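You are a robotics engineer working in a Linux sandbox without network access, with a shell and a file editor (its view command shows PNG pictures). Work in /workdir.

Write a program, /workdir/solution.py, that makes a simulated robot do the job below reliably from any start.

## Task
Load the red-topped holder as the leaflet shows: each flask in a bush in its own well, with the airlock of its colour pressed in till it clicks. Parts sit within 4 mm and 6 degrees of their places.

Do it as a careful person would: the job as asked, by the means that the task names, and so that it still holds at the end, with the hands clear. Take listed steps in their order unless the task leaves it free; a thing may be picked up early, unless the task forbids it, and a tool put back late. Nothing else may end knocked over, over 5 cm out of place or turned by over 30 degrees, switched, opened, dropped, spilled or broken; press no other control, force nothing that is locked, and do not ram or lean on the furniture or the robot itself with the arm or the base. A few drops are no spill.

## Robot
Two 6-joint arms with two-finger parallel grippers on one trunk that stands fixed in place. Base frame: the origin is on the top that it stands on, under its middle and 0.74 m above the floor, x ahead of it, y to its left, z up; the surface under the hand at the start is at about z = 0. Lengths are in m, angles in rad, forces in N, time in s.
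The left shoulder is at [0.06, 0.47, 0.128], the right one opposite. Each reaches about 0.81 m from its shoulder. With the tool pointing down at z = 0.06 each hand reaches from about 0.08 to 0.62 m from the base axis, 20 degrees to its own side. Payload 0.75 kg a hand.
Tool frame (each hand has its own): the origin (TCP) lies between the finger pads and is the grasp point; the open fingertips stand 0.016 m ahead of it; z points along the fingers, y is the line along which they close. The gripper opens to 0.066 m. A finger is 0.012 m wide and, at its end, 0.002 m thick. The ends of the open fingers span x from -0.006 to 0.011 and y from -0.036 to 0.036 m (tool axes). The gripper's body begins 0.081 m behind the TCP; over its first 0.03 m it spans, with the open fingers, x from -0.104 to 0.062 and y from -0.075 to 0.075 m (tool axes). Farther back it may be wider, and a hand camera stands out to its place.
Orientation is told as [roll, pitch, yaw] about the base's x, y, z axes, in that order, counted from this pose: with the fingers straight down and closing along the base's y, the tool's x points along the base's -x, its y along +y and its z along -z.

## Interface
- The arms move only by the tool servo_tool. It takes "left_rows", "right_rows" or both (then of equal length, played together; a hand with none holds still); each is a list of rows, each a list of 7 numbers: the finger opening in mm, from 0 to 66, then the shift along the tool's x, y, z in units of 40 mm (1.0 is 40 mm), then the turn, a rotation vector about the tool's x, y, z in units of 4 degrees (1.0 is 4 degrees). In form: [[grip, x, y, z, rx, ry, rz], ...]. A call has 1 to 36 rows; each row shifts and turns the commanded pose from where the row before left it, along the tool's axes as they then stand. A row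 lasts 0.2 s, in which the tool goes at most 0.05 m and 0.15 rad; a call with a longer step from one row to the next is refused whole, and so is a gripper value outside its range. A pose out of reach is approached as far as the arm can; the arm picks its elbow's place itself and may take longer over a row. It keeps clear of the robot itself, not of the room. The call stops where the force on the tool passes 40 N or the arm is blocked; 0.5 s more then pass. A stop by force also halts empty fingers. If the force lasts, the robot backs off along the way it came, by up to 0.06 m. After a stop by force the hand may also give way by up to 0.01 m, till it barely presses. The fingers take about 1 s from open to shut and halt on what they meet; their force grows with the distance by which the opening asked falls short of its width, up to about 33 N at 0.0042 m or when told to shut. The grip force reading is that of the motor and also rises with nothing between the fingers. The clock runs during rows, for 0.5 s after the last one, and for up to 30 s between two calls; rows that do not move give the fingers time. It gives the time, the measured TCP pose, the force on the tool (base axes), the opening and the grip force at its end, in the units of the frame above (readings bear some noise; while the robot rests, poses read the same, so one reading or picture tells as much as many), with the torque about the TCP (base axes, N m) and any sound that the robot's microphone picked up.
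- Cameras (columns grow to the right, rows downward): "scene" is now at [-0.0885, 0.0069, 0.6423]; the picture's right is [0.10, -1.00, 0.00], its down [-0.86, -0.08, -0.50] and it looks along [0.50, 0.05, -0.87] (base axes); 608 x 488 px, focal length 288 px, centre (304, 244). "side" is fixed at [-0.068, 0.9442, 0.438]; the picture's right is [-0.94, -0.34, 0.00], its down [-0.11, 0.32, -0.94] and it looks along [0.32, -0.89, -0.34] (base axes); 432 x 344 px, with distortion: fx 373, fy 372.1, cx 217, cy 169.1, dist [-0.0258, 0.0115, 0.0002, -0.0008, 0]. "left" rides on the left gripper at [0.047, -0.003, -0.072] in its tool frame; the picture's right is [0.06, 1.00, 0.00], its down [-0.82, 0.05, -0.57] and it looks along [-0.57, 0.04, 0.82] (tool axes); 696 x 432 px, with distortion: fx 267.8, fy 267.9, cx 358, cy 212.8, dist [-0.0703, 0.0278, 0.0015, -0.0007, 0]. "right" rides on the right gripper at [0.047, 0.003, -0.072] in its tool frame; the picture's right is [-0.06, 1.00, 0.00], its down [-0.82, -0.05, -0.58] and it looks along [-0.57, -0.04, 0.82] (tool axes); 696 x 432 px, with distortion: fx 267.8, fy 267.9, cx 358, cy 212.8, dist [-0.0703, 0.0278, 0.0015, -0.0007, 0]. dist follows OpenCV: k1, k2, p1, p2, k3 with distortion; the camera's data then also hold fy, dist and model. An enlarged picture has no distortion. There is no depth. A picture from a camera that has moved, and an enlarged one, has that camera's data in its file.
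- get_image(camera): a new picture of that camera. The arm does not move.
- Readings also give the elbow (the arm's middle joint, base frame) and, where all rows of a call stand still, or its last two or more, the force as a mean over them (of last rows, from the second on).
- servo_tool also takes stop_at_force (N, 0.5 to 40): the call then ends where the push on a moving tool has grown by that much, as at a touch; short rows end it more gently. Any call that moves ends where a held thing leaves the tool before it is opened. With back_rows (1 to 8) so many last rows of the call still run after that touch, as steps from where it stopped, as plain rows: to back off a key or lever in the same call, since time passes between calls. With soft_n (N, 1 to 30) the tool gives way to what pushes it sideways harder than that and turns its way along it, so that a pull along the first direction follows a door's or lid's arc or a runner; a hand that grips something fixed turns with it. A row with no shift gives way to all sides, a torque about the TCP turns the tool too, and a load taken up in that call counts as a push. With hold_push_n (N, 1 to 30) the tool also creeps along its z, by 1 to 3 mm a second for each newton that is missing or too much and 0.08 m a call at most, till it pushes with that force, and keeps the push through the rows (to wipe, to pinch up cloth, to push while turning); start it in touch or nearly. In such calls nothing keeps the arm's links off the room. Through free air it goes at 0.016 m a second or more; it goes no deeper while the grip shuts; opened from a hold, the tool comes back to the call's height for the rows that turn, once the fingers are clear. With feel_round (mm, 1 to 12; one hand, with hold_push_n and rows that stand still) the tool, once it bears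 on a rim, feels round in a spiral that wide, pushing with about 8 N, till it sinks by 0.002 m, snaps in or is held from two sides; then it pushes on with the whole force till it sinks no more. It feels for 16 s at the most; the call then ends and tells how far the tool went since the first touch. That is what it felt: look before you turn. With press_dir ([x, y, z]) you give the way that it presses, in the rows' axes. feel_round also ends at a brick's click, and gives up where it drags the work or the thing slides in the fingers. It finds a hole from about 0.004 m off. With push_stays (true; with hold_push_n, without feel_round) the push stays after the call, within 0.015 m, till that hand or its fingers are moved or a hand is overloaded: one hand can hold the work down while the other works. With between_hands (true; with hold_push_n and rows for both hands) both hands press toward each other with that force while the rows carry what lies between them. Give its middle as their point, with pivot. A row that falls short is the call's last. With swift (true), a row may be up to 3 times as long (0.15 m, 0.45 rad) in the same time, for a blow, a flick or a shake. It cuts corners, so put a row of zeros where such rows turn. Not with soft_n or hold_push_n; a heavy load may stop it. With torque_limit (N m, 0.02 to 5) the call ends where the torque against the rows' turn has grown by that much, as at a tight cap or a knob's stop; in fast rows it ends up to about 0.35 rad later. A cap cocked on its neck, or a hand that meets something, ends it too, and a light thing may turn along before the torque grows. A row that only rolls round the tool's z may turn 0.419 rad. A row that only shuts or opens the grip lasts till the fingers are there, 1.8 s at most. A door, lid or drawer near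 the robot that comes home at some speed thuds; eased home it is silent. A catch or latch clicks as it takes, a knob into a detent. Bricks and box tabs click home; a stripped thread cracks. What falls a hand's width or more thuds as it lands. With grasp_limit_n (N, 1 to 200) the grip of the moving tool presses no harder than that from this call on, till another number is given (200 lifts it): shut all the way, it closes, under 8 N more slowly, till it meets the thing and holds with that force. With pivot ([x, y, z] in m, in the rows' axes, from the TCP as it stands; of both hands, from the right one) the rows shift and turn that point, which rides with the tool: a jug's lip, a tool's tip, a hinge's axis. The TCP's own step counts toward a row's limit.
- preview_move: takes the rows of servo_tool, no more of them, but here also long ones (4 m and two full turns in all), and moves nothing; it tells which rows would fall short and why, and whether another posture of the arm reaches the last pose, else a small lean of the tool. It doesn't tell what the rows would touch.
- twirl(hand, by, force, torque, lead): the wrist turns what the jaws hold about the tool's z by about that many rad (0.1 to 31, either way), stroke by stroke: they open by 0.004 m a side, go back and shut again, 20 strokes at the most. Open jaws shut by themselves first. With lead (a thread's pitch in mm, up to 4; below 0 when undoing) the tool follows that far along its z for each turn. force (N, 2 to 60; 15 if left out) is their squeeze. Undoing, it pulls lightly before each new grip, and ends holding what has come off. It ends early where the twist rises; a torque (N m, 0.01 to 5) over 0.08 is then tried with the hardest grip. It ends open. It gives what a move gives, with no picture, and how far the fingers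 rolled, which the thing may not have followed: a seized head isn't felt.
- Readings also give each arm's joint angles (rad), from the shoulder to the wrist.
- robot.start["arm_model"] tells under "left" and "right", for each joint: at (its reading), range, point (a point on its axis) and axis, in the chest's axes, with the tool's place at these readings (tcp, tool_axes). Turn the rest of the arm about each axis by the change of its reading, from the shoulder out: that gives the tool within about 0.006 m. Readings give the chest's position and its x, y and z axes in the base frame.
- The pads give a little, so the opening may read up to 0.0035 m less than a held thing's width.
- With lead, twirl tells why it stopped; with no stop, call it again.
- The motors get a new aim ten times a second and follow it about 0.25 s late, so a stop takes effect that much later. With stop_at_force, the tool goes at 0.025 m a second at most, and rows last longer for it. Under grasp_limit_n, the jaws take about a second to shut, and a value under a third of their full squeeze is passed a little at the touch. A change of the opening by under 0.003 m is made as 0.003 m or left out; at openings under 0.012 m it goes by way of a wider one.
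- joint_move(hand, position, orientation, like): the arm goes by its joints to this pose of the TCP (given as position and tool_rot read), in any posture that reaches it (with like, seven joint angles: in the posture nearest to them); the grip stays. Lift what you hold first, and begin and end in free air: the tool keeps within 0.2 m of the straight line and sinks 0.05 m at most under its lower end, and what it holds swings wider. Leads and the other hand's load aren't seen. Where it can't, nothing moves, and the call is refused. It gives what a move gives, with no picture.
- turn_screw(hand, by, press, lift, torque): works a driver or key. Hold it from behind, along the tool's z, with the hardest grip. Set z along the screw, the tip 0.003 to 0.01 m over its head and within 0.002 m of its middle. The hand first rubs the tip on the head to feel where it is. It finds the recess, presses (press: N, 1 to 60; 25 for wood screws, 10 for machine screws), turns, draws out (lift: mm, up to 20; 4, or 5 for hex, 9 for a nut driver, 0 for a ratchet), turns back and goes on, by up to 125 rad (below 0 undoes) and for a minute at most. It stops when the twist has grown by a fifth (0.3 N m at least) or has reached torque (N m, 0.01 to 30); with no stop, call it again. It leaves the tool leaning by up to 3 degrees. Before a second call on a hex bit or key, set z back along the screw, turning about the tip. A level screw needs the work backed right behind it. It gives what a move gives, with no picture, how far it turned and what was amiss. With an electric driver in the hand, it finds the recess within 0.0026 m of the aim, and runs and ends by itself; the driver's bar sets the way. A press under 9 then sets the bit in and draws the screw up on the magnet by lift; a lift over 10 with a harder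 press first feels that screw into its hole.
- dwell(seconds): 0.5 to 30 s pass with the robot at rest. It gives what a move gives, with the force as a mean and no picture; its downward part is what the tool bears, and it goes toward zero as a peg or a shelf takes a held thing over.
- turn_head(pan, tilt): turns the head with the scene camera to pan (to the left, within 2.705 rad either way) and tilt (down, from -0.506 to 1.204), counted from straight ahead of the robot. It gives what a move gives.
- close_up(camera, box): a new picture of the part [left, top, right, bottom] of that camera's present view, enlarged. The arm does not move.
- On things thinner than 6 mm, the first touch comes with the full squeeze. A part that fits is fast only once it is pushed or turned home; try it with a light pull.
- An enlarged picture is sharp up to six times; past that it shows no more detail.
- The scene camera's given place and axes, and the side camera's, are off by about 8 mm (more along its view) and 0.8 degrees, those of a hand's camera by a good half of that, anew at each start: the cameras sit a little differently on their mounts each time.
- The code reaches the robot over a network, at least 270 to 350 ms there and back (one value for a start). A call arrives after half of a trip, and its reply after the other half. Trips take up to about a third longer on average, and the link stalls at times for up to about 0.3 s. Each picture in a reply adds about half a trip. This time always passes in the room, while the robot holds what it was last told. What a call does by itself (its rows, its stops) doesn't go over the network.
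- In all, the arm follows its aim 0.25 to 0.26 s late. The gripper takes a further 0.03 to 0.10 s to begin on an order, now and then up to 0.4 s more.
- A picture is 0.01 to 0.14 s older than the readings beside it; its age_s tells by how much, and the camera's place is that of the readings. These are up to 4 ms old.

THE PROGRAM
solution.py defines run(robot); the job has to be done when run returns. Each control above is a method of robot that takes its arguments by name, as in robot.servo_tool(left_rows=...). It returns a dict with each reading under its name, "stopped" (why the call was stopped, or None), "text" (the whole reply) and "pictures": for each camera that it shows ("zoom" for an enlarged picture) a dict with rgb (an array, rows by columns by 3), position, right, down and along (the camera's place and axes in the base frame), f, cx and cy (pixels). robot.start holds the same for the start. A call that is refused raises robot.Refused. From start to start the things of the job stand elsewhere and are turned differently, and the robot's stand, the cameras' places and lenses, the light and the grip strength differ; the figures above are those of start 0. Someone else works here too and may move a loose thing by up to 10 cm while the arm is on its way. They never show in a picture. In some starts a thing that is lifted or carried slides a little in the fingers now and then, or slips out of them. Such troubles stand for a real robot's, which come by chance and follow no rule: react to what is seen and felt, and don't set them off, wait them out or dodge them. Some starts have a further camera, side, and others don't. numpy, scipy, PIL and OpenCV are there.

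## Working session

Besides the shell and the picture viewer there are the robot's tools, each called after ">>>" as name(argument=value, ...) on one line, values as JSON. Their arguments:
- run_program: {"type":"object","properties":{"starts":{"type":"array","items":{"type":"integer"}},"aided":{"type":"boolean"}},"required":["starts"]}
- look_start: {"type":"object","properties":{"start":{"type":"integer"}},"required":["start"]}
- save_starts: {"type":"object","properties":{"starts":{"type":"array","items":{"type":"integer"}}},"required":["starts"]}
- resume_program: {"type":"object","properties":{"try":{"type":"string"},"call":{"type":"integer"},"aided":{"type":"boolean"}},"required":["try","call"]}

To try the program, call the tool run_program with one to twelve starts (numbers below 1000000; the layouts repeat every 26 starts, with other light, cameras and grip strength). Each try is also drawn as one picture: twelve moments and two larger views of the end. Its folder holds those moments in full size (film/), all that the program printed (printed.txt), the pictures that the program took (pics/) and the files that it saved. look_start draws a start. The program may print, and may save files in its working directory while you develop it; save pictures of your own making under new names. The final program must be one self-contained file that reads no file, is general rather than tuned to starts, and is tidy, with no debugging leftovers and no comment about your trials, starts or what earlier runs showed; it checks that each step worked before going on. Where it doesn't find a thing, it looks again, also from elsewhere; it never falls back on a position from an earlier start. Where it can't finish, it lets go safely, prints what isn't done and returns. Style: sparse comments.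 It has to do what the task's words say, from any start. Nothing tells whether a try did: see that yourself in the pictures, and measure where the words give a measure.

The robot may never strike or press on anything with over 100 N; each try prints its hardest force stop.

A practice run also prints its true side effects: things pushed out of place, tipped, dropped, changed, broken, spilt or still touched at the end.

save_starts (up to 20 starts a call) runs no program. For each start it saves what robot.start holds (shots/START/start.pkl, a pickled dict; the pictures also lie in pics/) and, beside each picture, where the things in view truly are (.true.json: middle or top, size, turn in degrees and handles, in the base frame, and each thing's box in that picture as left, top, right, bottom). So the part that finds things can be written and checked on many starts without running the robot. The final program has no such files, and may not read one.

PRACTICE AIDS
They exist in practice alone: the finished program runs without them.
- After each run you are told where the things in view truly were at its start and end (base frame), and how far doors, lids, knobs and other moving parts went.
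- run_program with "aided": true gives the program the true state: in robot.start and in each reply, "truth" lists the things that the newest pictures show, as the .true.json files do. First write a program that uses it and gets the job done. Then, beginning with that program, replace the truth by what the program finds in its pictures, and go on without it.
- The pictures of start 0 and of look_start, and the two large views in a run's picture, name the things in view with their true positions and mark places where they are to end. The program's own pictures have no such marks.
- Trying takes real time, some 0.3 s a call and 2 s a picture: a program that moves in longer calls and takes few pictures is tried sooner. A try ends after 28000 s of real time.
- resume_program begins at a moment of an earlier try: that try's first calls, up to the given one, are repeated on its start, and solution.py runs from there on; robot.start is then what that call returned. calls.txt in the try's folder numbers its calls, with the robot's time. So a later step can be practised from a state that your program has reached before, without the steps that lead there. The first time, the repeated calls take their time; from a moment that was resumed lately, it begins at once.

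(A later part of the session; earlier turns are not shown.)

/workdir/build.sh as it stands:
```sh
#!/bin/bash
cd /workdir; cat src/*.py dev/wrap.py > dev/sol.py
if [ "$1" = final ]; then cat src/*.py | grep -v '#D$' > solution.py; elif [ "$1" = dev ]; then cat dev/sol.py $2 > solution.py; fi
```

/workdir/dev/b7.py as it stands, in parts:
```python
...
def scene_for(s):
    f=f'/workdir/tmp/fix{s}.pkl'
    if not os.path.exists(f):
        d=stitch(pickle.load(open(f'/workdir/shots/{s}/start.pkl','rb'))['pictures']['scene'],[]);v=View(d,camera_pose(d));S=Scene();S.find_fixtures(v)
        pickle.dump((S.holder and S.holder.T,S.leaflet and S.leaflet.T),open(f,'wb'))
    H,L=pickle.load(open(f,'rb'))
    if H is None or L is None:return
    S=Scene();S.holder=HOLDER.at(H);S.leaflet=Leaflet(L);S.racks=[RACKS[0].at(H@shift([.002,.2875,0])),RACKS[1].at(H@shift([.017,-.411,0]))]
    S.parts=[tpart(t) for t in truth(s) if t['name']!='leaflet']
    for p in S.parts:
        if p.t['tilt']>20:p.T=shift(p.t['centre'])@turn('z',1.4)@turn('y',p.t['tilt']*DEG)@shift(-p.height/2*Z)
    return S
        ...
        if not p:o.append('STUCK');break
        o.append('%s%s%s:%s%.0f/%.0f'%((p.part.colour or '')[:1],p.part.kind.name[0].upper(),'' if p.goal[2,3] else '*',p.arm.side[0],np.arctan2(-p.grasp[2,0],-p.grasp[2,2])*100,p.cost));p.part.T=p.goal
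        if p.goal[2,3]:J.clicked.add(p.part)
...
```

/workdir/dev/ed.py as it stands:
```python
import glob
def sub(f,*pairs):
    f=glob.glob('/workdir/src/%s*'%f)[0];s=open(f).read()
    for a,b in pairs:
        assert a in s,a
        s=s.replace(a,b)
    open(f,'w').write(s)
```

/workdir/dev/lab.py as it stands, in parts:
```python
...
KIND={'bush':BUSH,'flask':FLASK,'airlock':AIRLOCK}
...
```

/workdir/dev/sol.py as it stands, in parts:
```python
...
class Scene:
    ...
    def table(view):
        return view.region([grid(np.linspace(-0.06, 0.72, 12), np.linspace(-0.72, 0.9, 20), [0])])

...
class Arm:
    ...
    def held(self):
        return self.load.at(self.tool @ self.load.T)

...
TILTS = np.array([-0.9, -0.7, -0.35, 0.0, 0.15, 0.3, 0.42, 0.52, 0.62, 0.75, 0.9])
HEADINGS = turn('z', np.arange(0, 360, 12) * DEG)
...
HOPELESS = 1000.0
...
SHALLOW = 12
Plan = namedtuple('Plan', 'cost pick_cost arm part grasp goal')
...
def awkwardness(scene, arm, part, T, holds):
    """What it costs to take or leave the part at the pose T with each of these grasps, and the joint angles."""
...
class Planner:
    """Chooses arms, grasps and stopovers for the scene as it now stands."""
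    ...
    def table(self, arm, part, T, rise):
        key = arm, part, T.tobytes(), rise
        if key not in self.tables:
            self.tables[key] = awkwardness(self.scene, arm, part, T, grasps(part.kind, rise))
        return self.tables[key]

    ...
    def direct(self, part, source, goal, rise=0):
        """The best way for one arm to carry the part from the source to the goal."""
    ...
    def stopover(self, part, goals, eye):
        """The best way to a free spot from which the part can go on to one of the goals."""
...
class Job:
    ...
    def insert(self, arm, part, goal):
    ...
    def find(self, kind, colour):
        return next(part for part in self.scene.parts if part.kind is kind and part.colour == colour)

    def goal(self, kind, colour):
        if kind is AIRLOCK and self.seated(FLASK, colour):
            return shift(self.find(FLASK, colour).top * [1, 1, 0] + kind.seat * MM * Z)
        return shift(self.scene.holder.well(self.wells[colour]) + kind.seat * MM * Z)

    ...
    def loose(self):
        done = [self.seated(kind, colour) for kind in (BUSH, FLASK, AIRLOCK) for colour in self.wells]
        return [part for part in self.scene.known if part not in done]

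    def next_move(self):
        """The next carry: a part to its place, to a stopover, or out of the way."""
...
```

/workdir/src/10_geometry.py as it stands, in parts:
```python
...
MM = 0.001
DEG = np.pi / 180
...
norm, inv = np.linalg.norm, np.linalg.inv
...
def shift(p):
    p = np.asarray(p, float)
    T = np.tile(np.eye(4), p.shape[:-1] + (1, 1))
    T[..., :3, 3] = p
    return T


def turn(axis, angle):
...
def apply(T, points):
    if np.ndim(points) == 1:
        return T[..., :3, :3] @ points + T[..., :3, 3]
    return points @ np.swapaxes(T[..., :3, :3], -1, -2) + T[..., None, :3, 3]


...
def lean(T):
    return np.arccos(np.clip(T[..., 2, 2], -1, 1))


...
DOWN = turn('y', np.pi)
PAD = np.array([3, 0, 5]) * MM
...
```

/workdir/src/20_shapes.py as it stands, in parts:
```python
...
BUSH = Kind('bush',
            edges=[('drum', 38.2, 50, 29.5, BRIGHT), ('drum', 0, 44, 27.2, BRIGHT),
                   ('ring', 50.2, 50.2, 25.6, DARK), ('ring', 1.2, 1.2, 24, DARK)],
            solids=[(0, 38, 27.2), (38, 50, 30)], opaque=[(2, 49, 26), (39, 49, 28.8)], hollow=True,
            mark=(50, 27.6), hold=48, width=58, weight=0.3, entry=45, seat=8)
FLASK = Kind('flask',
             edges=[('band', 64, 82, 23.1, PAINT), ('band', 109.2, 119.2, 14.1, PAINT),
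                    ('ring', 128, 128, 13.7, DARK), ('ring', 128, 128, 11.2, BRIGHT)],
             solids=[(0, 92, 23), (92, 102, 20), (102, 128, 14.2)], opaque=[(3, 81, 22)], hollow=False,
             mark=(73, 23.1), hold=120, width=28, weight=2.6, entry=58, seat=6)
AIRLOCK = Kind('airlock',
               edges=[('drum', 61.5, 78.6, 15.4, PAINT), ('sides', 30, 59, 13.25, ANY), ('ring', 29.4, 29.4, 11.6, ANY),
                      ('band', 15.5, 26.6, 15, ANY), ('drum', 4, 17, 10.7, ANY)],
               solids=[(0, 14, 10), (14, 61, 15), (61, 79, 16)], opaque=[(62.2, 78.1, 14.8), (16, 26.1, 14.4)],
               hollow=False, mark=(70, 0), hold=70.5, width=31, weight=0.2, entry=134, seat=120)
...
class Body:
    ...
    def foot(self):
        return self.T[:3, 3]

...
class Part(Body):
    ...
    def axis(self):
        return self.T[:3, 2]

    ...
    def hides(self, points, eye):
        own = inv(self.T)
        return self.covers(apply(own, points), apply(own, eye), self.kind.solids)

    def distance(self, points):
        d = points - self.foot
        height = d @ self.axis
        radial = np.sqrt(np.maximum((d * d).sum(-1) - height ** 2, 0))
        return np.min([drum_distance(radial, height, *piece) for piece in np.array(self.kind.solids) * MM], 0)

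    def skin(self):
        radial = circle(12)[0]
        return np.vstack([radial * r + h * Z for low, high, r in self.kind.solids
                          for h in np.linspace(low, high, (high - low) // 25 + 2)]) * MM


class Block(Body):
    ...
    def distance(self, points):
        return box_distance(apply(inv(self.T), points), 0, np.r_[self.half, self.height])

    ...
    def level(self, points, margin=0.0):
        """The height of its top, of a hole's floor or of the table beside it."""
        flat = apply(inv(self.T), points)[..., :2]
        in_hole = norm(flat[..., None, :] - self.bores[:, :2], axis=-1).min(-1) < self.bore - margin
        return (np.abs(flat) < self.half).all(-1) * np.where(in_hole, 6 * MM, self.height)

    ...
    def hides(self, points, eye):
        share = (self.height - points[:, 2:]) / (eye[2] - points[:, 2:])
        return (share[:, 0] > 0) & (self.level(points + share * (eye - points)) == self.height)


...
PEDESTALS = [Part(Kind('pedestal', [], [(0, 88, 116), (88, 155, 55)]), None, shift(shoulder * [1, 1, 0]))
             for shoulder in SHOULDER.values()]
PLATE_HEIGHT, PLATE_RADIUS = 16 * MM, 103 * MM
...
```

```bash
cd /workdir && cp -r src src_013 && python - <<'E'
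import sys;sys.path.insert(0,'dev')
from ed import sub
sub('60',
("SHALLOW = 12\n","""
# Ways to hold a part: so many mm over its usual place, and so far round from its top end. Only an airlock has a choice.
BY_TOP, BY_RIM = (0, 0), (12, 0)
SIDEWAYS = list(product((0, -49.5), (90 * DEG, -90 * DEG)))
"""),
('''def grasps(kind, rise=0):
    """Tool poses in a part's frame, by tilt and heading."""
    return HEADINGS @ shift((kind.hold + rise) * MM * Z) @ turn('y', -TILTS)[:, None] @ DOWN @ shift(-PAD)
''','''def grasps(kind, way):
    """Tool poses in a part's frame, by tilt and heading."""
    return HEADINGS @ shift((kind.hold + way[0]) * MM * Z) @ turn('y', -TILTS - way[1])[:, None] @ DOWN @ shift(-PAD)


def is_seat(part, T):
    return abs(T[2, 3] / MM - part.kind.seat) < 0.01


def lying_on(spots, part):
    """Poses of the part on its side, on the nearest of these spots."""
    flat = shift(part.kind.width / 2 * MM * Z) @ turn('y', 90 * DEG) @ shift(-part.height / 2 * Z)
    nearest = sorted(spots, key=lambda spot: norm(spot[:3, 3] - part.foot))[:4]
    return [spot @ heading @ flat for spot in nearest for heading in HEADINGS[::5]]
'''),
("    if abs(T[2, 3] / MM - part.kind.seat) < 0.01:\n        return (part","    if is_seat(part, T):\n        return (part"),
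("part.kind is BUSH and T[2, 3] > MM else","part.kind is BUSH and is_seat(part, T) else"),
('''    def table(self, arm, part, T, rise):
        key = arm, part, T.tobytes(), rise
        if key not in self.tables:
            self.tables[key] = awkwardness(self.scene, arm, part, T, grasps(part.kind, rise))''',
'''    def table(self, arm, part, T, way):
        key = arm, part, T.tobytes(), way
        if key not in self.tables:
            self.tables[key] = awkwardness(self.scene, arm, part, T, grasps(part.kind, way))'''),
("def reluctance(self, arm, part):","def reluctance(self, arm, part, way):"),
("norm(grasps(part.kind) - plan.grasp","norm(grasps(part.kind, way) - plan.grasp"),
("goal, rise=0):","goal, way=BY_TOP):"),
("        if goal[2, 3] > MM:\n","        if is_seat(part, goal):\n"),
("self.table(arm, part, source, rise), self.table(arm, part, goal, rise)","self.table(arm, part, source, way), self.table(arm, part, goal, way)"),
("self.reluctance(arm, part) *","self.reluctance(arm, part, way) *"),
("grasps(part.kind, rise)[best]","grasps(part.kind, way)[best]"),
('''    def stopover(self, part, goals, eye):
        """The best way to a free spot from which the part can go on to one of the goals."""
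        plans = [Plan(2 * HOPELESS, HOPELESS, None, part, None, None)]
        for spot in self.free_spots(part, eye):
            first = self.direct(part, part.T, spot)
            if first.cost >= HOPELESS and part.kind is AIRLOCK:
                first = self.direct(part, part.T, spot, SHALLOW)
            onward = min((self.direct(part, spot, goal).cost for goal in goals), default=0)
            plans.append(first._replace(cost=first.cost + onward + norm(spot[:3, 3] - part.foot) + 4))
        return min(plans, key=lambda plan: plan.cost)
''','''    def stopover(self, part, goals, spots=None, ways=(BY_TOP,)):
        """The best way to a free spot from which the part can go on to one of the goals."""
        plans = [Plan(2 * HOPELESS, HOPELESS, None, part, None, None)]
        for spot, way in product(spots or self.free_spots(part), ways):
            first = self.direct(part, part.T, spot, way)
            onward = min((self.direct(part, spot, goal).cost for goal in goals), default=0)
            plans.append(first._replace(cost=first.cost + onward + norm(spot[:3, 3] - part.foot) + 4))
        return min(plans, key=lambda plan: plan.cost)

    def last_resort(self, airlock):
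        """For an airlock with no room at its top: lays it down elsewhere, or takes it by the very rim."""
        spots = self.free_spots(airlock)
        if lean(airlock.T) > 45 * DEG:
            return self.stopover(airlock, spots, lying_on(spots, airlock), SIDEWAYS)
        return self.stopover(airlock, [], spots, [BY_RIM])
'''),
("def __init__(self, scene, arms, setbacks):\n        self.scene, self.arms, self.setbacks, self.tables = scene, arms, setbacks, {}",
 "def __init__(self, scene, arms, eye, setbacks):\n        self.scene, self.arms, self.eye, self.setbacks, self.tables = scene, arms, eye, setbacks, {}"),
("def free_spots(self, part, eye):","def free_spots(self, part):"),
("""                    gap[thing.hides(spots + 20 * MM * Z, eye) | thing.hides(spots + 60 * MM * Z, eye)] = 0""",
 """                    gap[thing.hides(spots + 20 * MM * Z, self.eye) | thing.hides(spots + 60 * MM * Z, self.eye)] = 0"""),
)
sub('70',
("Planner(self.scene, self.arms, self.setbacks), self.loose()","Planner(self.scene, self.arms, self.eye, self.setbacks), self.loose()"),
("planner.stopover(part, [], self.eye)","planner.stopover(part, [])"),
("planner.stopover(plan.part, [plan.goal], self.eye)","planner.stopover(plan.part, [plan.goal])"),
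("""        crowded = np.array([point for plan in ranked for point in (plan.part.handle, plan.goal[:3, 3])])
        return aside(sorted((part for part in loose if part not in parts and part.distance(crowded).min() < 0.1),
                            key=lambda part: part.distance(crowded).min()))
""","""        crowded = np.array([point for plan in ranked for point in (plan.part.handle, plan.goal[:3, 3])])
        neighbours = [part for part in loose if part not in parts and part.distance(crowded).min() < 0.1]
        return (aside(sorted(neighbours, key=lambda part: part.distance(crowded).min()))
                or first_hopeful(planner.last_resort(part) for part in parts if kind is AIRLOCK))
"""),
("""        def aside(parts):
            plans = (planner.stopover(part, []) for part in parts)
            return next((plan for plan in plans if plan.cost < HOPELESS), None)
""","""        def first_hopeful(plans):
            return next((plan for plan in plans if plan.cost < HOPELESS), None)

        def aside(parts):
            return first_hopeful(planner.stopover(part, []) for part in parts)
"""),
("self.insert if plan.goal[2, 3] > MM else","self.insert if is_seat(part, plan.goal) else"),
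("""                spots = Planner(self.scene, self.arms, self.setbacks).free_spots(part, self.eye)
                if spots:""","""                spots = Planner(self.scene, self.arms, self.eye, self.setbacks).free_spots(part)
                if abs(arm.load.axis[2]) < 0.5:
                    spots += lying_on(spots, arm.held)
                if spots:"""),
("""            if height <= 0 and arm.held.foot[2] > (height + 2.5) * MM:""","""            if height <= 0 and arm.held.foot[2] - goal[2, 3] > (height + 2.5) * MM:"""),
("part.T = shift(arm.held.foot * [1, 1, 0])","part.T = shift((arm.held.foot - spot[:3, 3]) * [1, 1, 0]) @ spot"),
)
E
./build.sh; cat > dev/d4.py <<'E'
from lab import *
import b7x
from b7x import scene_for
sol.trace=lambda *a:0
rng=np.random.default_rng(int(sys.argv[1]));KD=KIND[sys.argv[2]]
for it in range(int(sys.argv[3])):
    s=int(rng.integers(26)) if it else 21
    S=scene_for(s)
    if S is None or len(S.parts)!=12:continue
    class R:start=pickle.load(open(f'/workdir/shots/{s}/start.pkl','rb'))
    J=Job(R);J.scene=S;J.wells={'red':3,'yellow':1,'blue':4,'green':2};J.eye=np.array([-.08,0,.65]);o=[];t0=time.time()
    p=[x for x in S.parts if x.kind is KD][rng.integers(4)] if it or KD is not AIRLOCK else J.find(AIRLOCK,'green')
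    B=[x for x in S.parts if x.kind is BUSH]
    for kind in (BUSH,FLASK,AIRLOCK):
        for i,c in enumerate(J.wells):
            x=B[i] if kind is BUSH else J.find(kind,c)
            if x is not p:x.T=J.goal(kind,c);J.clicked.add(x)
        if kind is KD:break
    f=p.middle*[1,1,0]
    while True:
        h=rng.uniform(0,6.28);c=f+np.r_[rng.normal(0,.05,2),0]
        if not it and KD is AIRLOCK:h,c=3.17,np.array([.2055,-.4525,0])
        p.T=shift(c+KD.width/2*MM*Z)@turn('z',h)@turn('y',90*DEG)@shift(-p.height/2*Z)
        sk=apply(p.T,p.skin())
        if not it and KD is AIRLOCK or min(t.distance(sk).min()+(.014 if t in PEDESTALS else 0) for t in S.obstacles if t is not p)>0:break
    while lean(p.T)>.1 and len(o)<6:
        m=J.next_move()
        if not m:o.append('STUCK');break
        o.append('%s%s%s:%s%.0f/%.0f'%((m.part.colour or '')[:1],m.part.kind.name[0].upper(),'' if is_seat(m.part,m.goal) else '*' if not m.goal[2,3] else '_',m.arm.side[0],np.arctan2(-m.grasp[2,0],-m.grasp[2,2])*100,m.cost));m.part.T=m.goal
        if '_' in o[-1]:o.append(str(((m.part.foot*1e3).round(),m.part.axis.round(1),round(m.grasp[2,3]*1e3))))
    print(s,(c*1e3).round(),round(h/DEG),' '.join(o),'%.0fs'%(time.time()-t0),flush=True)
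E
cd dev; sed '/^sol.trace/,$d' b7.py > b7x.py; (timeout 500 python d4.py 1 airlock 40 > ../tmp/o1.txt 2>&1 & timeout 500 python d4.py 2 bush 40 > ../tmp/o2.txt 2>&1; wait); cat ../tmp/o1.txt ../tmp/o2.txt
```

```text
21 [ 206. -452.    0.] 182 gA_:r-192/21 (array([ 140., -220.,   15.]), array([-1.,  0.,  0.]), 16) gA*:r90/14 8s
21 [ 226. -480.    0.] 112 gA_:r157/26 (array([ 380., -334.,   15.]), array([0.5, 0.9, 0. ]), 24) gA*:r90/14 8s
6 [ 442. -449.    0.] 198 yA_:r-157/17 (array([ 400., -366.,   15.]), array([ 0.5, -0.9,  0. ]), 18) yA*:r90/12 10s
21 [ 243. -256.    0.] 119 bA_:r157/16 (array([ 261., -300.,   15.]), array([1., 0., 0.]), 24) bA*:r90/13 10s
3 [ 382. -365.    0.] 48 yA*:r90/11 2s
13 [ 231. -320.    0.] 270 yA_:r-157/17 (array([  61., -220.,   15.]), array([1., 0., 0.]), 18) yA*:r90/12 10s
3 [ 106. -328.    0.] 100 gA*:r90/11 2s
7 [ 61. 218.   0.] 224 rA*:l90/19 2s
20 [ 392. -484.    0.] 14 gA*:r90/13 2s
9 [ 397. -401.    0.] 231 rA_:r-157/17 (array([ 460., -326.,   15.]), array([ 0.5, -0.9,  0. ]), 18) rA*:r90/12 7s
20 [ 513. -253.    0.] 302 yA*:r90/13 2s
25 [108. -57.   0.] 283 gA*:r-90/22 2s
9 [ 472. -416.    0.] 3 rA_:r157/16 (array([ 261., -200.,   15.]), array([1., 0., 0.]), 74) rA*:r90/11 8s
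10 [ 470. -220.    0.] 101 gA*:r90/13 1s
21 [ 217. -392.    0.] 347 gA*:r90/17 2s
8 [496. 148.   0.] 152 gA_:l-157/17 (array([340.,   0.,  15.]), array([-1.,  0.,  0.]), 68) gA*:r90/13 7s
12 [  29. -333.    0.] 331 bA_:r-192/25 (array([ 140., -220.,   15.]), array([-1.,  0.,  0.]), 16) bA*:r90/13 10s
1 [ 247. -626.    0.] 88 bA*:r-70/27 2s
22 [ 574. -295.    0.] 23 gA_:r157/15 (array([ 340., -420.,   15.]), array([1., 0., 0.]), 24) gA*:r90/11 7s
3 [ 420. -282.    0.] 114 yA*:r90/14 2s
14 [ 396. -191.    0.] 2 yA*:r-90/27 2s
15 [ 216. -213.    0.] 235 rA_:r-157/17 (array([ 140., -220.,   15.]), array([-1.,  0.,  0.]), 18) rA*:r90/12 9s
8 [ 473. -161.    0.] 292 bA*:r90/13 1s
22 [407. -42.   0.] 26 rA_:r157/18 (array([ 460., -146.,   15.]), array([ 0.5, -0.9,  0. ]), 24) rA*:r90/13 9s
4 [ 215. -354.    0.] 46 bA*:r90/20 1s
12 [ 136. -251.    0.] 164 bA*:r90/13 2s
18 [ 218. -167.    0.] 39 bA_:r157/15 (array([ 160., -334.,   15.]), array([0.5, 0.9, 0. ]), 74) bA*:r90/11 9s
4 [  64. -144.    0.] 113 yA_:r157/15 (array([ 140., -214.,   15.]), array([0.5, 0.9, 0. ]), 24) yA*:r90/11 8s
22 [ 531. -305.    0.] 285 gA*:r90/13 1s
8 [458.  79.   0.] 248 gA*:r90/14 1s
2 [  99. -200.    0.] 77 yA*:r90/11 2s
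7 [440. 133.   0.] 106 gA_:l-157/22 (array([340.,   0.,  15.]), array([-1.,  0.,  0.]), 18) gA*:r90/13 7s
23 [ 478. -127.    0.] 347 rA_:r157/17 (array([ 261., -100.,   15.]), array([1., 0., 0.]), 24) rA*:r90/12 7s
22 [ 495. -283.    0.] 264 gA*:r90/13 2s
3 [ 107. -304.    0.] 111 gA*:r90/11 2s
6 [ 235. -532.    0.] 356 gA*:r90/12 2s
5 [ 302. -213.    0.] 137 gA_:r157/17 (array([ 220., -274.,   15.]), array([-0.5,  0.9,  0. ]), 74) gA*:r90/13 8s
0 [ 359. -510.    0.] 178 rA_:r-157/17 (array([ 500., -394.,   15.]), array([-0.5,  0.9,  0. ]), 18) rA*:r90/13 6s
21 [ 102. -325.    0.] 216 bA*:r30/4 STUCK 5s
6 [ 337. -193.    0.] 99 rA*:r30/4 rA*:r30/4 rA*:r30/4 rA*:r30/4 rA*:r30/4 rA*:r30/4 21s
1 [ 433. -139.    0.] 228 B*:r90/14 2s
3 [ 312. -198.    0.] 67 B*:r90/19 2s
10 [ 108. -148.    0.] 279 B*:r90/15 2s
23 [127.  49.   0.] 73 B*:l-90/24 2s
12 [ 495. -549.    0.] 232 B*:r90/13 4s
22 [ 386. -344.    0.] 310 rF*:l30/4 B*:r90/11 3s
15 [ 126. -166.    0.] 298 B*:r-90/19 2s
15 [ 377. -232.    0.] 188 rA*:r30/4 B*:r-90/17 6s
8 [363.  25.   0.] 253 B*:r90/12 2s
1 [ 392. -148.    0.] 276 B*:r90/12 2s
21 [  36. -314.    0.] 65 B*:r75/10 2s
4 [351. -61.   0.] 36 rA*:l30/4 B*:l90/19 3s
21 [141.  15.   0.] 207 STUCK 2s
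14 [ 368. -204.    0.] 82 yA*:r30/4 STUCK 5s
2 [ 404. -397.    0.] 107 B*:r75/20 2s
2 [ 431. -487.    0.] 107 B*:r90/14 2s
13 [ 266. -209.    0.] 21 B*:r-90/28 2s
6 [ 212. -321.    0.] 188 B*:r-90/22 2s
24 [ 119. -204.    0.] 159 B*:r90/11 2s
0 [ 364. -141.    0.] 75 yA*:r30/4 STUCK 5s
17 [ 218. -304.    0.] 66 B*:r-90/23 2s
25 [ 497. -348.    0.] 312 B*:r90/10 2s
20 [ 194. -210.    0.] 221 B*:r-90/18 2s
1 [ 280. -266.    0.] 139 B*:r-70/15 2s
23 [ 295. -142.    0.] 197 B*:r90/18 2s
21 [ 117. -339.    0.] 218 bA*:r30/4 STUCK 5s
9 [ 453. -205.    0.] 201 B*:r-90/17 2s
12 [ 299. -295.    0.] 326 yA*:r30/4 B*:r90/16 9s
11 [ 246. -513.    0.] 168 STUCK 2s
3 [ 484. -229.    0.] 340 B*:r90/18 1s
15 [ 201. -182.    0.] 251 gA*:r30/4 rA*:r30/4 rA*:r30/4 rA*:r30/4 rA*:r30/4 rA*:r30/4 17s
21 [101.  32.   0.] 225 STUCK 1s
18 [ 183. -197.    0.] 55 B*:l-90/24 2s
0 [  51. -325.    0.] 256 STUCK 1s
20 [ 404. -497.    0.] 93 B*:r90/10 2s
22 [150. -10.   0.] 342 B*:r90/15 2s
21 [142. -79.   0.] 177 B*:r90/22 2s
```

```bash
cd /workdir && python - <<'E'
import sys;sys.path.insert(0,'dev')
from ed import sub
sub('60',
("""# Ways to hold a part: so many mm over its usual place, and so far round from its top end. Only an airlock has a choice.
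BY_TOP, BY_RIM = (0, 0), (12, 0)
SIDEWAYS = list(product((0, -49.5), (90 * DEG, -90 * DEG)))
""","""# Ways to hold a part: so many mm over the usual place, and so many degrees round from its top end.
BY_TOP, BY_RIM = (0, 0), (12, 0)
OTHER_WAYS = {'bush': [(-4, 90), (-4, -90), (-44, 180)], 'flask': [],
              'airlock': [(0, 90), (0, -90), (-49.5, 90), (-49.5, -90), (-49.5, 180)]}
"""),
("""    return HEADINGS @ shift((kind.hold + way[0]) * MM * Z) @ turn('y', -TILTS - way[1])[:, None] @ DOWN @ shift(-PAD)
""","""    tilts = turn('y', -TILTS - way[1] * DEG)[:, None]
    return HEADINGS @ shift((kind.hold + way[0]) * MM * Z) @ tilts @ DOWN @ shift(-PAD)
"""),
('''    def last_resort(self, airlock):
        """For an airlock with no room at its top: lays it down elsewhere, or takes it by the very rim."""
        spots = self.free_spots(airlock)
        if lean(airlock.T) > 45 * DEG:
            return self.stopover(airlock, spots, lying_on(spots, airlock), SIDEWAYS)
        return self.stopover(airlock, [], spots, [BY_RIM])
''','''    def turnabout(self, part):
        """The best way to lay a toppled part so that it can then be taken by its top end."""
        spots = self.free_spots(part)
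        return self.stopover(part, spots, lying_on(spots, part), OTHER_WAYS[part.kind.name])
'''),
("def stopover(self, part, goals, spots=None, ways=(BY_TOP,)):","def stopover(self, part, goals=(), spots=None, ways=(BY_TOP,)):"),
("def free_spots(self, part):","def free_spots(self, part, shunned=()):"),
("        chosen_spots = []\n","        for point in shunned:\n            gap[norm((spots - point)[:, :2], axis=1) < 0.15] = 0\n        chosen_spots = []\n"),
)
sub('70',
("""        def aside(parts):
            return first_hopeful(planner.stopover(part, []) for part in parts)

""",""),
("""        urgent = aside(part for part in loose if self.scene.level(part) == PLATE_HEIGHT
                       or part not in parts and part.distance(spaces).min() < 14 * MM and self.scene.level(part) > 0)
""","""        urgent = first_hopeful(planner.stopover(part) for part in loose if self.scene.level(part) == PLATE_HEIGHT
                               or part not in parts and part.distance(spaces).min() < 14 * MM and self.scene.level(part))
"""),
("""        neighbours = [part for part in loose if part not in parts and part.distance(crowded).min() < 0.1]
        return (aside(sorted(neighbours, key=lambda part: part.distance(crowded).min()))
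                or first_hopeful(planner.last_resort(part) for part in parts if kind is AIRLOCK))
""","""        gaps = {part: part.distance(crowded).min() for part in loose if part not in parts}
        return (first_hopeful(planner.turnabout(part) for part in parts if lean(part.T) > 45 * DEG)
                or first_hopeful(planner.stopover(part, spots=planner.free_spots(part, crowded))
                                 for part in sorted(gaps, key=gaps.get) if gaps[part] < 0.1)
                or first_hopeful(planner.stopover(part, ways=[BY_RIM]) for part in parts if kind is AIRLOCK))
"""))
sub('50',("- kind.width) < 5","- kind.width) < 6"))
E
./build.sh dev; cd dev; (timeout 500 python d4.py 1 airlock 12 > ../tmp/o1.txt 2>&1 & timeout 500 python d4.py 2 bush 40 > ../tmp/o2.txt 2>&1; wait); cat ../tmp/o1.txt | head -3; grep "_\|STUCK" ../tmp/o2.txt; grep -h gripped ../runs/013*/printed.txt | awk '{print $4}' | sort -n | uniq -c | tr '\n' ';'; tail -14 ../runs/013_start21/calls.txt
```

```text
21 [ 206. -452.    0.] 182 gA_:r-192/21 (array([ 140., -220.,   15.]), array([-1.,  0.,  0.]), 16) gA*:r90/14 11s
21 [ 226. -480.    0.] 112 gA_:r157/26 (array([ 380., -334.,   15.]), array([0.5, 0.9, 0. ]), 24) gA*:r90/14 10s
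6 [ 442. -449.    0.] 198 yA_:r-157/17 (array([ 400., -366.,   15.]), array([ 0.5, -0.9,  0. ]), 18) yA*:r90/12 12s
21 [ 102. -325.    0.] 216 B_:r224/24 (array([ 212., -342.,   29.]), array([-0.5,  0.9,  0. ]), 3) B*:r75/11 10s
6 [ 337. -193.    0.] 99 B_:r157/11 (array([ 152., -342.,   29.]), array([-0.5,  0.9,  0. ]), 47) B*:r75/9 9s
15 [ 377. -232.    0.] 188 B_:r-142/11 (array([ 232., -182.,   29.]), array([-0.5,  0.9,  0. ]), 42) B*:r90/9 8s
21 [141.  15.   0.] 207 B_:r-157/11 (array([ 125., -220.,   29.]), array([-1.,  0.,  0.]), 41) B*:r75/11 8s
14 [ 368. -204.    0.] 82 B_:r172/9 (array([ 212., -262.,   29.]), array([-0.5,  0.9,  0. ]), 46) B*:r75/10 8s
0 [ 364. -141.    0.] 75 B_:r172/9 (array([ 315., -200.,   29.]), array([1., 0., 0.]), 46) B*:r90/9 8s
21 [ 117. -339.    0.] 218 B_:r224/27 (array([ 212., -342.,   29.]), array([-0.5,  0.9,  0. ]), 3) B*:r75/11 8s
12 [ 299. -295.    0.] 326 B_:r157/13 (array([ 208., -422.,   29.]), array([0.5, 0.9, 0. ]), 47) B*:r90/11 11s
11 [ 246. -513.    0.] 168 B_:r172/11 (array([ 235., -500.,   29.]), array([1., 0., 0.]), 46) B*:r90/9 7s
15 [ 201. -182.    0.] 251 B_:r172/13 (array([ 195., -160.,   29.]), array([1., 0., 0.]), 46) B*:r75/9 8s
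21 [101.  32.   0.] 225 B_:l172/14 (array([ 125., -120.,   29.]), array([-1.,  0.,  0.]), 46) B*:r90/12 9s
0 [  51. -325.    0.] 256 B_:r-224/34 (array([ 252., -222.,   29.]), array([-0.5,  0.9,  0. ]), -1) B*:r90/13 10s
      1 0.00;      4 26.70;      1 26.80;     14 26.90;      5 27.00;      4 27.10;      1 27.20;      8 27.30;      6 27.40;      4 27.50;      1 27.60;      2 30.00;      5 30.20;     13 30.30;     27 30.40;      3 30.50;      7 30.60;      2 30.70;      3 30.80;      2 56.40;      3 56.60;      2 56.70;      1 56.80;      3 56.90;      2 57.00;      2 57.10;      3 57.30;      2 57.50;      1 57.60;      1 57.70;      2 57.80;      1 57.90;      1 58.00;      6 58.10;      3 58.20;      3 58.30;      4 58.40;      8 58.50;      1 58.60;313 546.1 s servo_tool
314 547.8 s servo_tool
315 549.1 s servo_tool
316 550.4 s servo_tool
317 551.8 s servo_tool
318 553.9 s servo_tool
319 558.3 s servo_tool
320 559.5 s joint_move
321 559.8 s close_up
322 560.4 s close_up
323 560.9 s close_up
324 561.5 s close_up
325 562.1 s close_up
326 562.6 s close_up
```

>>> run_program(starts=[21,12,2,6,9,11,15,19,24,25,47,64], aided=true)

```text
start 21: the program ran to its end; ended at 1557 s after 974 calls; force stops 0; side effects: none; picture: runs/015_start21/film.png
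truly, at the start (base frame, m): well bush middle [0.424, -0.216, 0.025], turned -155.0 degrees; red banded flask middle [0.15, 0.128, 0.064], turned -144.0 degrees; well bush middle [0.376, -0.617, 0.025], turned 97.0 degrees; yellow banded flask middle [0.046, 0.241, 0.064], turned 162.0 degrees; well bush middle [0.117, 0.019, 0.025], turned -123.0 degrees; blue banded flask middle [0.326, 0.372, 0.064], turned -157.0 degrees; well bush middle [0.045, -0.309, 0.025], turned 16.0 degrees; green banded flask middle [0.453, 0.107, 0.064], turned 113.0 degrees; red topped airlock middle [0.399, -0.353, 0.04], turned -26.0 degrees; yellow topped airlock middle [0.464, -0.514, 0.04], turned -93.0 degrees; blue topped airlock middle [0.251, -0.232, 0.04], turned 39.0 degrees; green topped airlock middle [0.204, -0.453, 0.015], turned 92.0 degrees
truly, at the end (base frame, m): well bush middle [0.35, -0.051, 0.033], turned -105.0 degrees; red banded flask middle [0.351, 0.036, 0.07], turned -132.0 degrees; well bush middle [0.266, -0.135, 0.033], turned -179.0 degrees; yellow banded flask middle [0.265, -0.052, 0.07], turned -174.0 degrees; well bush middle [0.351, 0.035, 0.033], turned -100.0 degrees; blue banded flask middle [0.35, -0.052, 0.07], turned 166.0 degrees; well bush middle [0.266, -0.051, 0.033], turned -18.0 degrees; green banded flask middle [0.266, -0.136, 0.07], turned 101.0 degrees; red topped airlock middle [0.351, 0.036, 0.16], turned 10.0 degrees; yellow topped airlock middle [0.265, -0.052, 0.16], turned -21.0 degrees; blue topped airlock middle [0.35, -0.052, 0.16], turned 39.0 degrees; green topped airlock middle [0.266, -0.136, 0.16], turned 136.0 degrees
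................................................................................................................................................................................................................................................................................................................................................................................................................................................................................................................................................................................................................................................................................................................................................................................................................................................................................................................................................................................................................................................................................................................................................................................................................................................................................................................................................................................................................................................................................................................................................................................................................................................................................................................................................................................................................................................................................................................................................................................................................................................................................................................................................................................................................................................................................................................................................................................................................................................................................................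...................................................................................................

start 12: the program ran to its end; ended at 634 s after 358 calls; force stops 0; side effects: none; picture: runs/015_start12/film.png
truly, at the start (base frame, m): well bush middle [0.219, -0.282, 0.025], turned -110.0 degrees; red banded flask middle [0.162, -0.111, 0.064], turned -141.0 degrees; well bush middle [0.481, -0.541, 0.025], turned -85.0 degrees; yellow banded flask middle [0.479, 0.137, 0.064], turned -142.0 degrees; well bush middle [0.346, -0.254, 0.025], turned -146.0 degrees; blue banded flask middle [0.124, 0.192, 0.064], turned 77.0 degrees; well bush middle [0.485, -0.419, 0.025], turned 165.0 degrees; green banded flask middle [0.312, 0.381, 0.064], turned -133.0 degrees; red topped airlock middle [0.135, -0.531, 0.056], turned 14.0 degrees; yellow topped airlock middle [0.368, -0.345, 0.04], turned -64.0 degrees; blue topped airlock middle [0.103, -0.327, 0.04], turned -99.0 degrees; green topped airlock middle [0.225, -0.461, 0.04], turned -76.0 degrees; leaflet middle [0.553, -0.139, 0.133], turned -96.0 degrees
truly, at the end (base frame, m): well bush middle [0.266, -0.135, 0.033], turned -98.0 degrees; red banded flask middle [0.353, 0.035, 0.07], turned -117.0 degrees; well bush middle [0.352, -0.05, 0.033], turned -15.0 degrees; yellow banded flask middle [0.266, -0.051, 0.07], turned -178.0 degrees; well bush middle [0.267, -0.05, 0.033], turned -122.0 degrees; blue banded flask middle [0.351, -0.05, 0.07], turned 89.0 degrees; well bush middle [0.352, 0.035, 0.033], turned -146.0 degrees; green banded flask middle [0.265, -0.136, 0.07], turned -168.0 degrees; red topped airlock middle [0.194, -0.656, 0.016], turned -128.0 degrees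; yellow topped airlock middle [0.266, -0.051, 0.16], turned -28.0 degrees; blue topped airlock middle [0.351, -0.05, 0.16], turned -135.0 degrees; green topped airlock middle [0.265, -0.136, 0.16], turned -16.0 degrees
....................................................................................................................................................................................................................................................................................................................................................................................................................................................................................................................................................................................................................................................................................................................................................................................................................................................................................................................................................................................................................................................................................................................................................................................................................................................................................................................................................................................................................................................................................................................................................................................................................................................................................................................................................................................................................................................................................................................................................................................................................................................................................................................................................................................................................................................................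...............................................................................................................................................................................................................................................................................................................................

start 2: the program ran to its end; ended at 573 s after 359 calls; force stops 0; side effects: none; picture: runs/015_start2/film.png
truly, at the start (base frame, m): well bush middle [0.438, -0.442, 0.025], turned -55.0 degrees; red banded flask middle [0.092, 0.195, 0.064], turned 67.0 degrees; well bush middle [0.326, -0.14, 0.025], turned 155.0 degrees; yellow banded flask middle [0.294, 0.476, 0.064], turned 126.0 degrees; well bush middle [0.14, -0.031, 0.025], turned 26.0 degrees; blue banded flask middle [0.176, 0.123, 0.064], turned -147.0 degrees; well bush middle [0.4, -0.257, 0.025], turned 23.0 degrees; green banded flask middle [0.167, 0.053, 0.064], turned -92.0 degrees; red topped airlock middle [0.478, -0.277, 0.04], turned -146.0 degrees; yellow topped airlock middle [0.102, -0.197, 0.04], turned 111.0 degrees; blue topped airlock middle [0.405, -0.121, 0.04], turned 42.0 degrees; green topped airlock middle [0.243, -0.433, 0.04], turned 105.0 degrees; leaflet middle [0.583, 0.072, 0.133], turned -93.0 degrees
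truly, at the end (base frame, m): well bush middle [0.267, 0.049, 0.033], turned 14.0 degrees; red banded flask middle [0.351, 0.136, 0.07], turned 103.0 degrees; well bush middle [0.351, 0.05, 0.033], turned 165.0 degrees; yellow banded flask middle [0.267, 0.05, 0.07], turned 66.0 degrees; well bush middle [0.351, 0.135, 0.033], turned 49.0 degrees; blue banded flask middle [0.351, 0.051, 0.07], turned -136.0 degrees; well bush middle [0.267, -0.035, 0.033], turned 59.0 degrees; green banded flask middle [0.267, -0.035, 0.07], turned -104.0 degrees; red topped airlock middle [0.351, 0.136, 0.16], turned -51.0 degrees; yellow topped airlock middle [0.267, 0.05, 0.16], turned 99.0 degrees; blue topped airlock middle [0.351, 0.051, 0.16], turned 54.0 degrees; green topped airlock middle [0.267, -0.035, 0.16], turned 165.0 degrees
......................................................................................................................................................................................................................................................................................................................................................................................................................................................................................................................................................................................................................................................................................................................................................................................................................................................................................................................................................................................................................................................................................................................................................................................................................................................................................................................................................................................................................................................................................................................................................................................................................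.............................................................................................................................................................................................................................................................................................................................................................................................................................................................................................................................................................................................................................................................................................................................................................................................................................................................................................................................................................................

start 6: the program ran to its end; ended at 574 s after 337 calls; force stops 0; side effects: none; picture: runs/015_start6/film.png
truly, at the start (base frame, m): well bush middle [0.067, -0.24, 0.025], turned 95.0 degrees; red banded flask middle [0.377, 0.154, 0.064], turned -108.0 degrees; well bush middle [0.21, -0.299, 0.025], turned -91.0 degrees; yellow banded flask middle [0.39, 0.356, 0.064], turned -53.0 degrees; well bush middle [0.161, -0.214, 0.025], turned -171.0 degrees; blue banded flask middle [0.086, 0.324, 0.064], turned 34.0 degrees; well bush middle [0.365, -0.242, 0.025], turned 62.0 degrees; green banded flask middle [0.334, 0.435, 0.064], turned 59.0 degrees; red topped airlock middle [0.402, -0.164, 0.04], turned 178.0 degrees; yellow topped airlock middle [0.427, -0.45, 0.04], turned 163.0 degrees; blue topped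 airlock middle [0.45, -0.37, 0.04], turned -99.0 degrees; green topped airlock middle [0.225, -0.502, 0.04], turned 22.0 degrees; leaflet middle [0.561, -0.105, 0.133], turned -97.0 degrees
truly, at the end (base frame, m): well bush middle [0.302, 0.0, 0.033], turned 74.0 degrees; red banded flask middle [0.302, 0.086, 0.07], turned -120.0 degrees; well bush middle [0.217, 0.0, 0.033], turned -66.0 degrees; yellow banded flask middle [0.217, -0.001, 0.07], turned -113.0 degrees; well bush middle [0.216, -0.084, 0.033], turned -169.0 degrees; blue banded flask middle [0.302, 0.0, 0.07], turned 46.0 degrees; well bush middle [0.301, 0.085, 0.033], turned 87.0 degrees; green banded flask middle [0.215, -0.085, 0.07], turned -11.0 degrees; red topped airlock middle [0.302, 0.086, 0.16], turned -157.0 degrees; yellow topped airlock middle [0.217, -0.001, 0.16], turned -125.0 degrees; blue topped airlock middle [0.302, 0.0, 0.16], turned -51.0 degrees; green topped airlock middle [0.215, -0.085, 0.16], turned 106.0 degrees
....................................................................................................................................................................................................................................................................................................................................................................................................................................................................................................................................................................................................................................................................................................................................................................................................................................................................................................................................................................................................................................................................................................................................................................................................................................................................................................................................................................................................................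...............................................................................................................................................................................................................................................................................................................................................................................................................................................................................................................................................................................................................................................................................................................................................................................................................................................................................................................................................................................................................................................................................................................................................................................

start 9: the program ran to its end; ended at 597 s after 368 calls; force stops 0; side effects: none; picture: runs/015_start9/film.png
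truly, at the start (base frame, m): well bush middle [0.158, -0.153, 0.025], turned -83.0 degrees; red banded flask middle [0.072, 0.211, 0.064], turned -159.0 degrees; well bush middle [0.206, -0.507, 0.025], turned 95.0 degrees; yellow banded flask middle [0.349, 0.443, 0.064], turned -138.0 degrees; well bush middle [0.145, -0.044, 0.025], turned -59.0 degrees; blue banded flask middle [0.416, 0.205, 0.064], turned -77.0 degrees; well bush middle [0.387, -0.165, 0.025], turned 55.0 degrees; green banded flask middle [0.501, 0.407, 0.064], turned 47.0 degrees; red topped airlock middle [0.458, -0.367, 0.04], turned -42.0 degrees; yellow topped airlock middle [0.519, -0.397, 0.04], turned -80.0 degrees; blue topped airlock middle [0.267, -0.292, 0.04], turned -93.0 degrees; green topped airlock middle [0.275, -0.152, 0.04], turned -117.0 degrees; leaflet middle [0.632, 0.122, 0.133], turned -95.0 degrees
truly, at the end (base frame, m): well bush middle [0.352, 0.049, 0.033], turned -105.0 degrees; red banded flask middle [0.352, 0.136, 0.07], turned -123.0 degrees; well bush middle [0.266, -0.035, 0.033], turned 178.0 degrees; yellow banded flask middle [0.267, 0.051, 0.07], turned 162.0 degrees; well bush middle [0.352, 0.136, 0.033], turned -24.0 degrees; blue banded flask middle [0.352, 0.049, 0.07], turned -101.0 degrees; well bush middle [0.266, 0.05, 0.033], turned 80.0 degrees; green banded flask middle [0.266, -0.034, 0.07], turned -11.0 degrees; red topped airlock middle [0.352, 0.136, 0.16], turned 66.0 degrees; yellow topped airlock middle [0.267, 0.051, 0.16], turned -20.0 degrees; blue topped airlock middle [0.352, 0.049, 0.16], turned -68.0 degrees; green topped airlock middle [0.266, -0.034, 0.16], turned -111.0 degrees
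................................................................................................................................................................................................................................................................................................................................................................................................................................................................................................................................................................................................................................................................................................................................................................................................................................................................................................................................................................................................................................................................................................................................................................................................................................................................................................................................................................................................................................................................................................................................................................................................................................................................................................................................................................................................................................................................................................................................................................................................................................................................................................................................................................................................................................................................................................................................................................................................................................................................................................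...................................................................................................

start 11: the program ran to its end; ended at 587 s after 353 calls; force stops 0; side effects: none; picture: runs/015_start11/film.png
truly, at the start (base frame, m): well bush middle [0.18, -0.138, 0.025], turned -153.0 degrees; red banded flask middle [0.205, 0.252, 0.064], turned 143.0 degrees; well bush middle [0.228, -0.435, 0.025], turned -77.0 degrees; yellow banded flask middle [0.145, 0.341, 0.064], turned -147.0 degrees; well bush middle [0.349, -0.167, 0.025], turned 0.0 degrees; blue banded flask middle [0.457, 0.24, 0.064], turned -111.0 degrees; well bush middle [0.125, -0.024, 0.025], turned 41.0 degrees; green banded flask middle [0.535, 0.277, 0.064], turned 29.0 degrees; red topped airlock middle [0.387, -0.241, 0.04], turned -67.0 degrees; yellow topped airlock middle [0.541, -0.288, 0.04], turned -134.0 degrees; blue topped airlock middle [0.114, -0.275, 0.04], turned 97.0 degrees; green topped airlock middle [0.445, -0.066, 0.04], turned -87.0 degrees; leaflet middle [0.601, -0.024, 0.133], turned -84.0 degrees
truly, at the end (base frame, m): well bush middle [0.352, 0.049, 0.033], turned -165.0 degrees; red banded flask middle [0.352, 0.136, 0.07], turned 143.0 degrees; well bush middle [0.266, -0.036, 0.033], turned -29.0 degrees; yellow banded flask middle [0.266, 0.05, 0.07], turned -159.0 degrees; well bush middle [0.267, 0.05, 0.033], turned 24.0 degrees; blue banded flask middle [0.352, 0.049, 0.07], turned -134.0 degrees; well bush middle [0.351, 0.136, 0.033], turned 78.0 degrees; green banded flask middle [0.266, -0.036, 0.07], turned -18.0 degrees; red topped airlock middle [0.352, 0.136, 0.16], turned 17.0 degrees; yellow topped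 airlock middle [0.266, 0.05, 0.16], turned -99.0 degrees; blue topped airlock middle [0.352, 0.049, 0.16], turned 84.0 degrees; green topped airlock middle [0.266, -0.036, 0.16], turned -75.0 degrees
.......................................................................................................................................................................................................................................................................................................................................................................................................................................................................................................................................................................................................................................................................................................................................................................................................................................................................................................................................................................................................................................................................................................................................................................................................................................................................................................................................................................................................................................................................................................................................................................................................................................................................................................................................................................................................................................................................................................................................................................................................................................................................................................................................................................................................................................................................................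............................................................................................................................................................................................................................................................................................................

start 15: the program ran to its end; ended at 615 s after 377 calls; force stops 0; side effects: none; picture: runs/015_start15/film.png
truly, at the start (base frame, m): well bush middle [0.435, -0.131, 0.025], turned 174.0 degrees; red banded flask middle [0.449, 0.438, 0.064], turned 165.0 degrees; well bush middle [0.18, -0.138, 0.025], turned 170.0 degrees; yellow banded flask middle [0.432, 0.243, 0.064], turned 125.0 degrees; well bush middle [0.311, -0.138, 0.025], turned -130.0 degrees; blue banded flask middle [0.047, 0.214, 0.064], turned -46.0 degrees; well bush middle [0.475, -0.229, 0.025], turned 14.0 degrees; green banded flask middle [0.127, 0.092, 0.064], turned -56.0 degrees; red topped airlock middle [0.249, -0.256, 0.04], turned -129.0 degrees; yellow topped airlock middle [0.468, -0.329, 0.04], turned 176.0 degrees; blue topped airlock middle [0.205, -0.362, 0.04], turned 81.0 degrees; green topped airlock middle [0.154, -0.221, 0.04], turned -82.0 degrees; leaflet middle [0.647, -0.013, 0.133], turned -91.0 degrees
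truly, at the end (base frame, m): well bush middle [0.351, 0.05, 0.033], turned -174.0 degrees; red banded flask middle [0.351, 0.134, 0.07], turned 128.0 degrees; well bush middle [0.351, 0.135, 0.033], turned -154.0 degrees; yellow banded flask middle [0.268, 0.05, 0.07], turned 90.0 degrees; well bush middle [0.266, -0.035, 0.033], turned -117.0 degrees; blue banded flask middle [0.352, 0.05, 0.07], turned -9.0 degrees; well bush middle [0.267, 0.05, 0.033], turned 51.0 degrees; green banded flask middle [0.265, -0.035, 0.07], turned -79.0 degrees; red topped airlock middle [0.351, 0.134, 0.16], turned -58.0 degrees; yellow topped airlock middle [0.268, 0.05, 0.16], turned -136.0 degrees; blue topped airlock middle [0.352, 0.05, 0.16], turned 80.0 degrees; green topped airlock middle [0.265, -0.035, 0.16], turned -94.0 degrees
.....................................................................................................................................................................................................................................................................................................................................................................................................................................................................................................................................................................................................................................................................................................................................................................................................................................................................................................................................................................................................................................................................................................................................................................................................................................................................................................................................................................................................................................................................................................................................................................................................................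..............................................................................................................................................................................................................................................................................................................................................................................................................................................................................................................................................................................................................................................................................................................................................................................................................................................................................................................................................................................

start 19: the program ran to its end; ended at 609 s after 374 calls; force stops 0; side effects: none; picture: runs/015_start19/film.png
truly, at the start (base frame, m): well bush middle [0.157, 0.204, 0.025], turned 9.0 degrees; red banded flask middle [0.116, 0.298, 0.064], turned -78.0 degrees; well bush middle [0.14, -0.036, 0.025], turned -8.0 degrees; yellow banded flask middle [0.25, 0.581, 0.064], turned -8.0 degrees; well bush middle [0.366, -0.044, 0.025], turned 170.0 degrees; blue banded flask middle [0.443, 0.19, 0.064], turned 3.0 degrees; well bush middle [0.145, -0.251, 0.025], turned -57.0 degrees; green banded flask middle [0.423, 0.376, 0.064], turned -60.0 degrees; red topped airlock middle [0.184, -0.36, 0.04], turned -130.0 degrees; yellow topped airlock middle [0.443, -0.11, 0.04], turned -82.0 degrees; blue topped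 airlock middle [0.225, -0.156, 0.04], turned -118.0 degrees; green topped airlock middle [0.275, -0.037, 0.04], turned -17.0 degrees; leaflet middle [0.602, 0.208, 0.133], turned -94.0 degrees
truly, at the end (base frame, m): well bush middle [0.353, 0.235, 0.033], turned 10.0 degrees; red banded flask middle [0.353, 0.236, 0.07], turned -41.0 degrees; well bush middle [0.266, 0.15, 0.033], turned 15.0 degrees; yellow banded flask middle [0.267, 0.15, 0.07], turned -92.0 degrees; well bush middle [0.351, 0.15, 0.033], turned 179.0 degrees; blue banded flask middle [0.35, 0.151, 0.07], turned -8.0 degrees; well bush middle [0.266, 0.065, 0.033], turned -56.0 degrees; green banded flask middle [0.266, 0.065, 0.07], turned -108.0 degrees; red topped airlock middle [0.353, 0.236, 0.16], turned -34.0 degrees; yellow topped airlock middle [0.267, 0.15, 0.16], turned -23.0 degrees; blue topped airlock middle [0.35, 0.151, 0.16], turned -94.0 degrees; green topped airlock middle [0.266, 0.065, 0.16], turned -29.0 degrees
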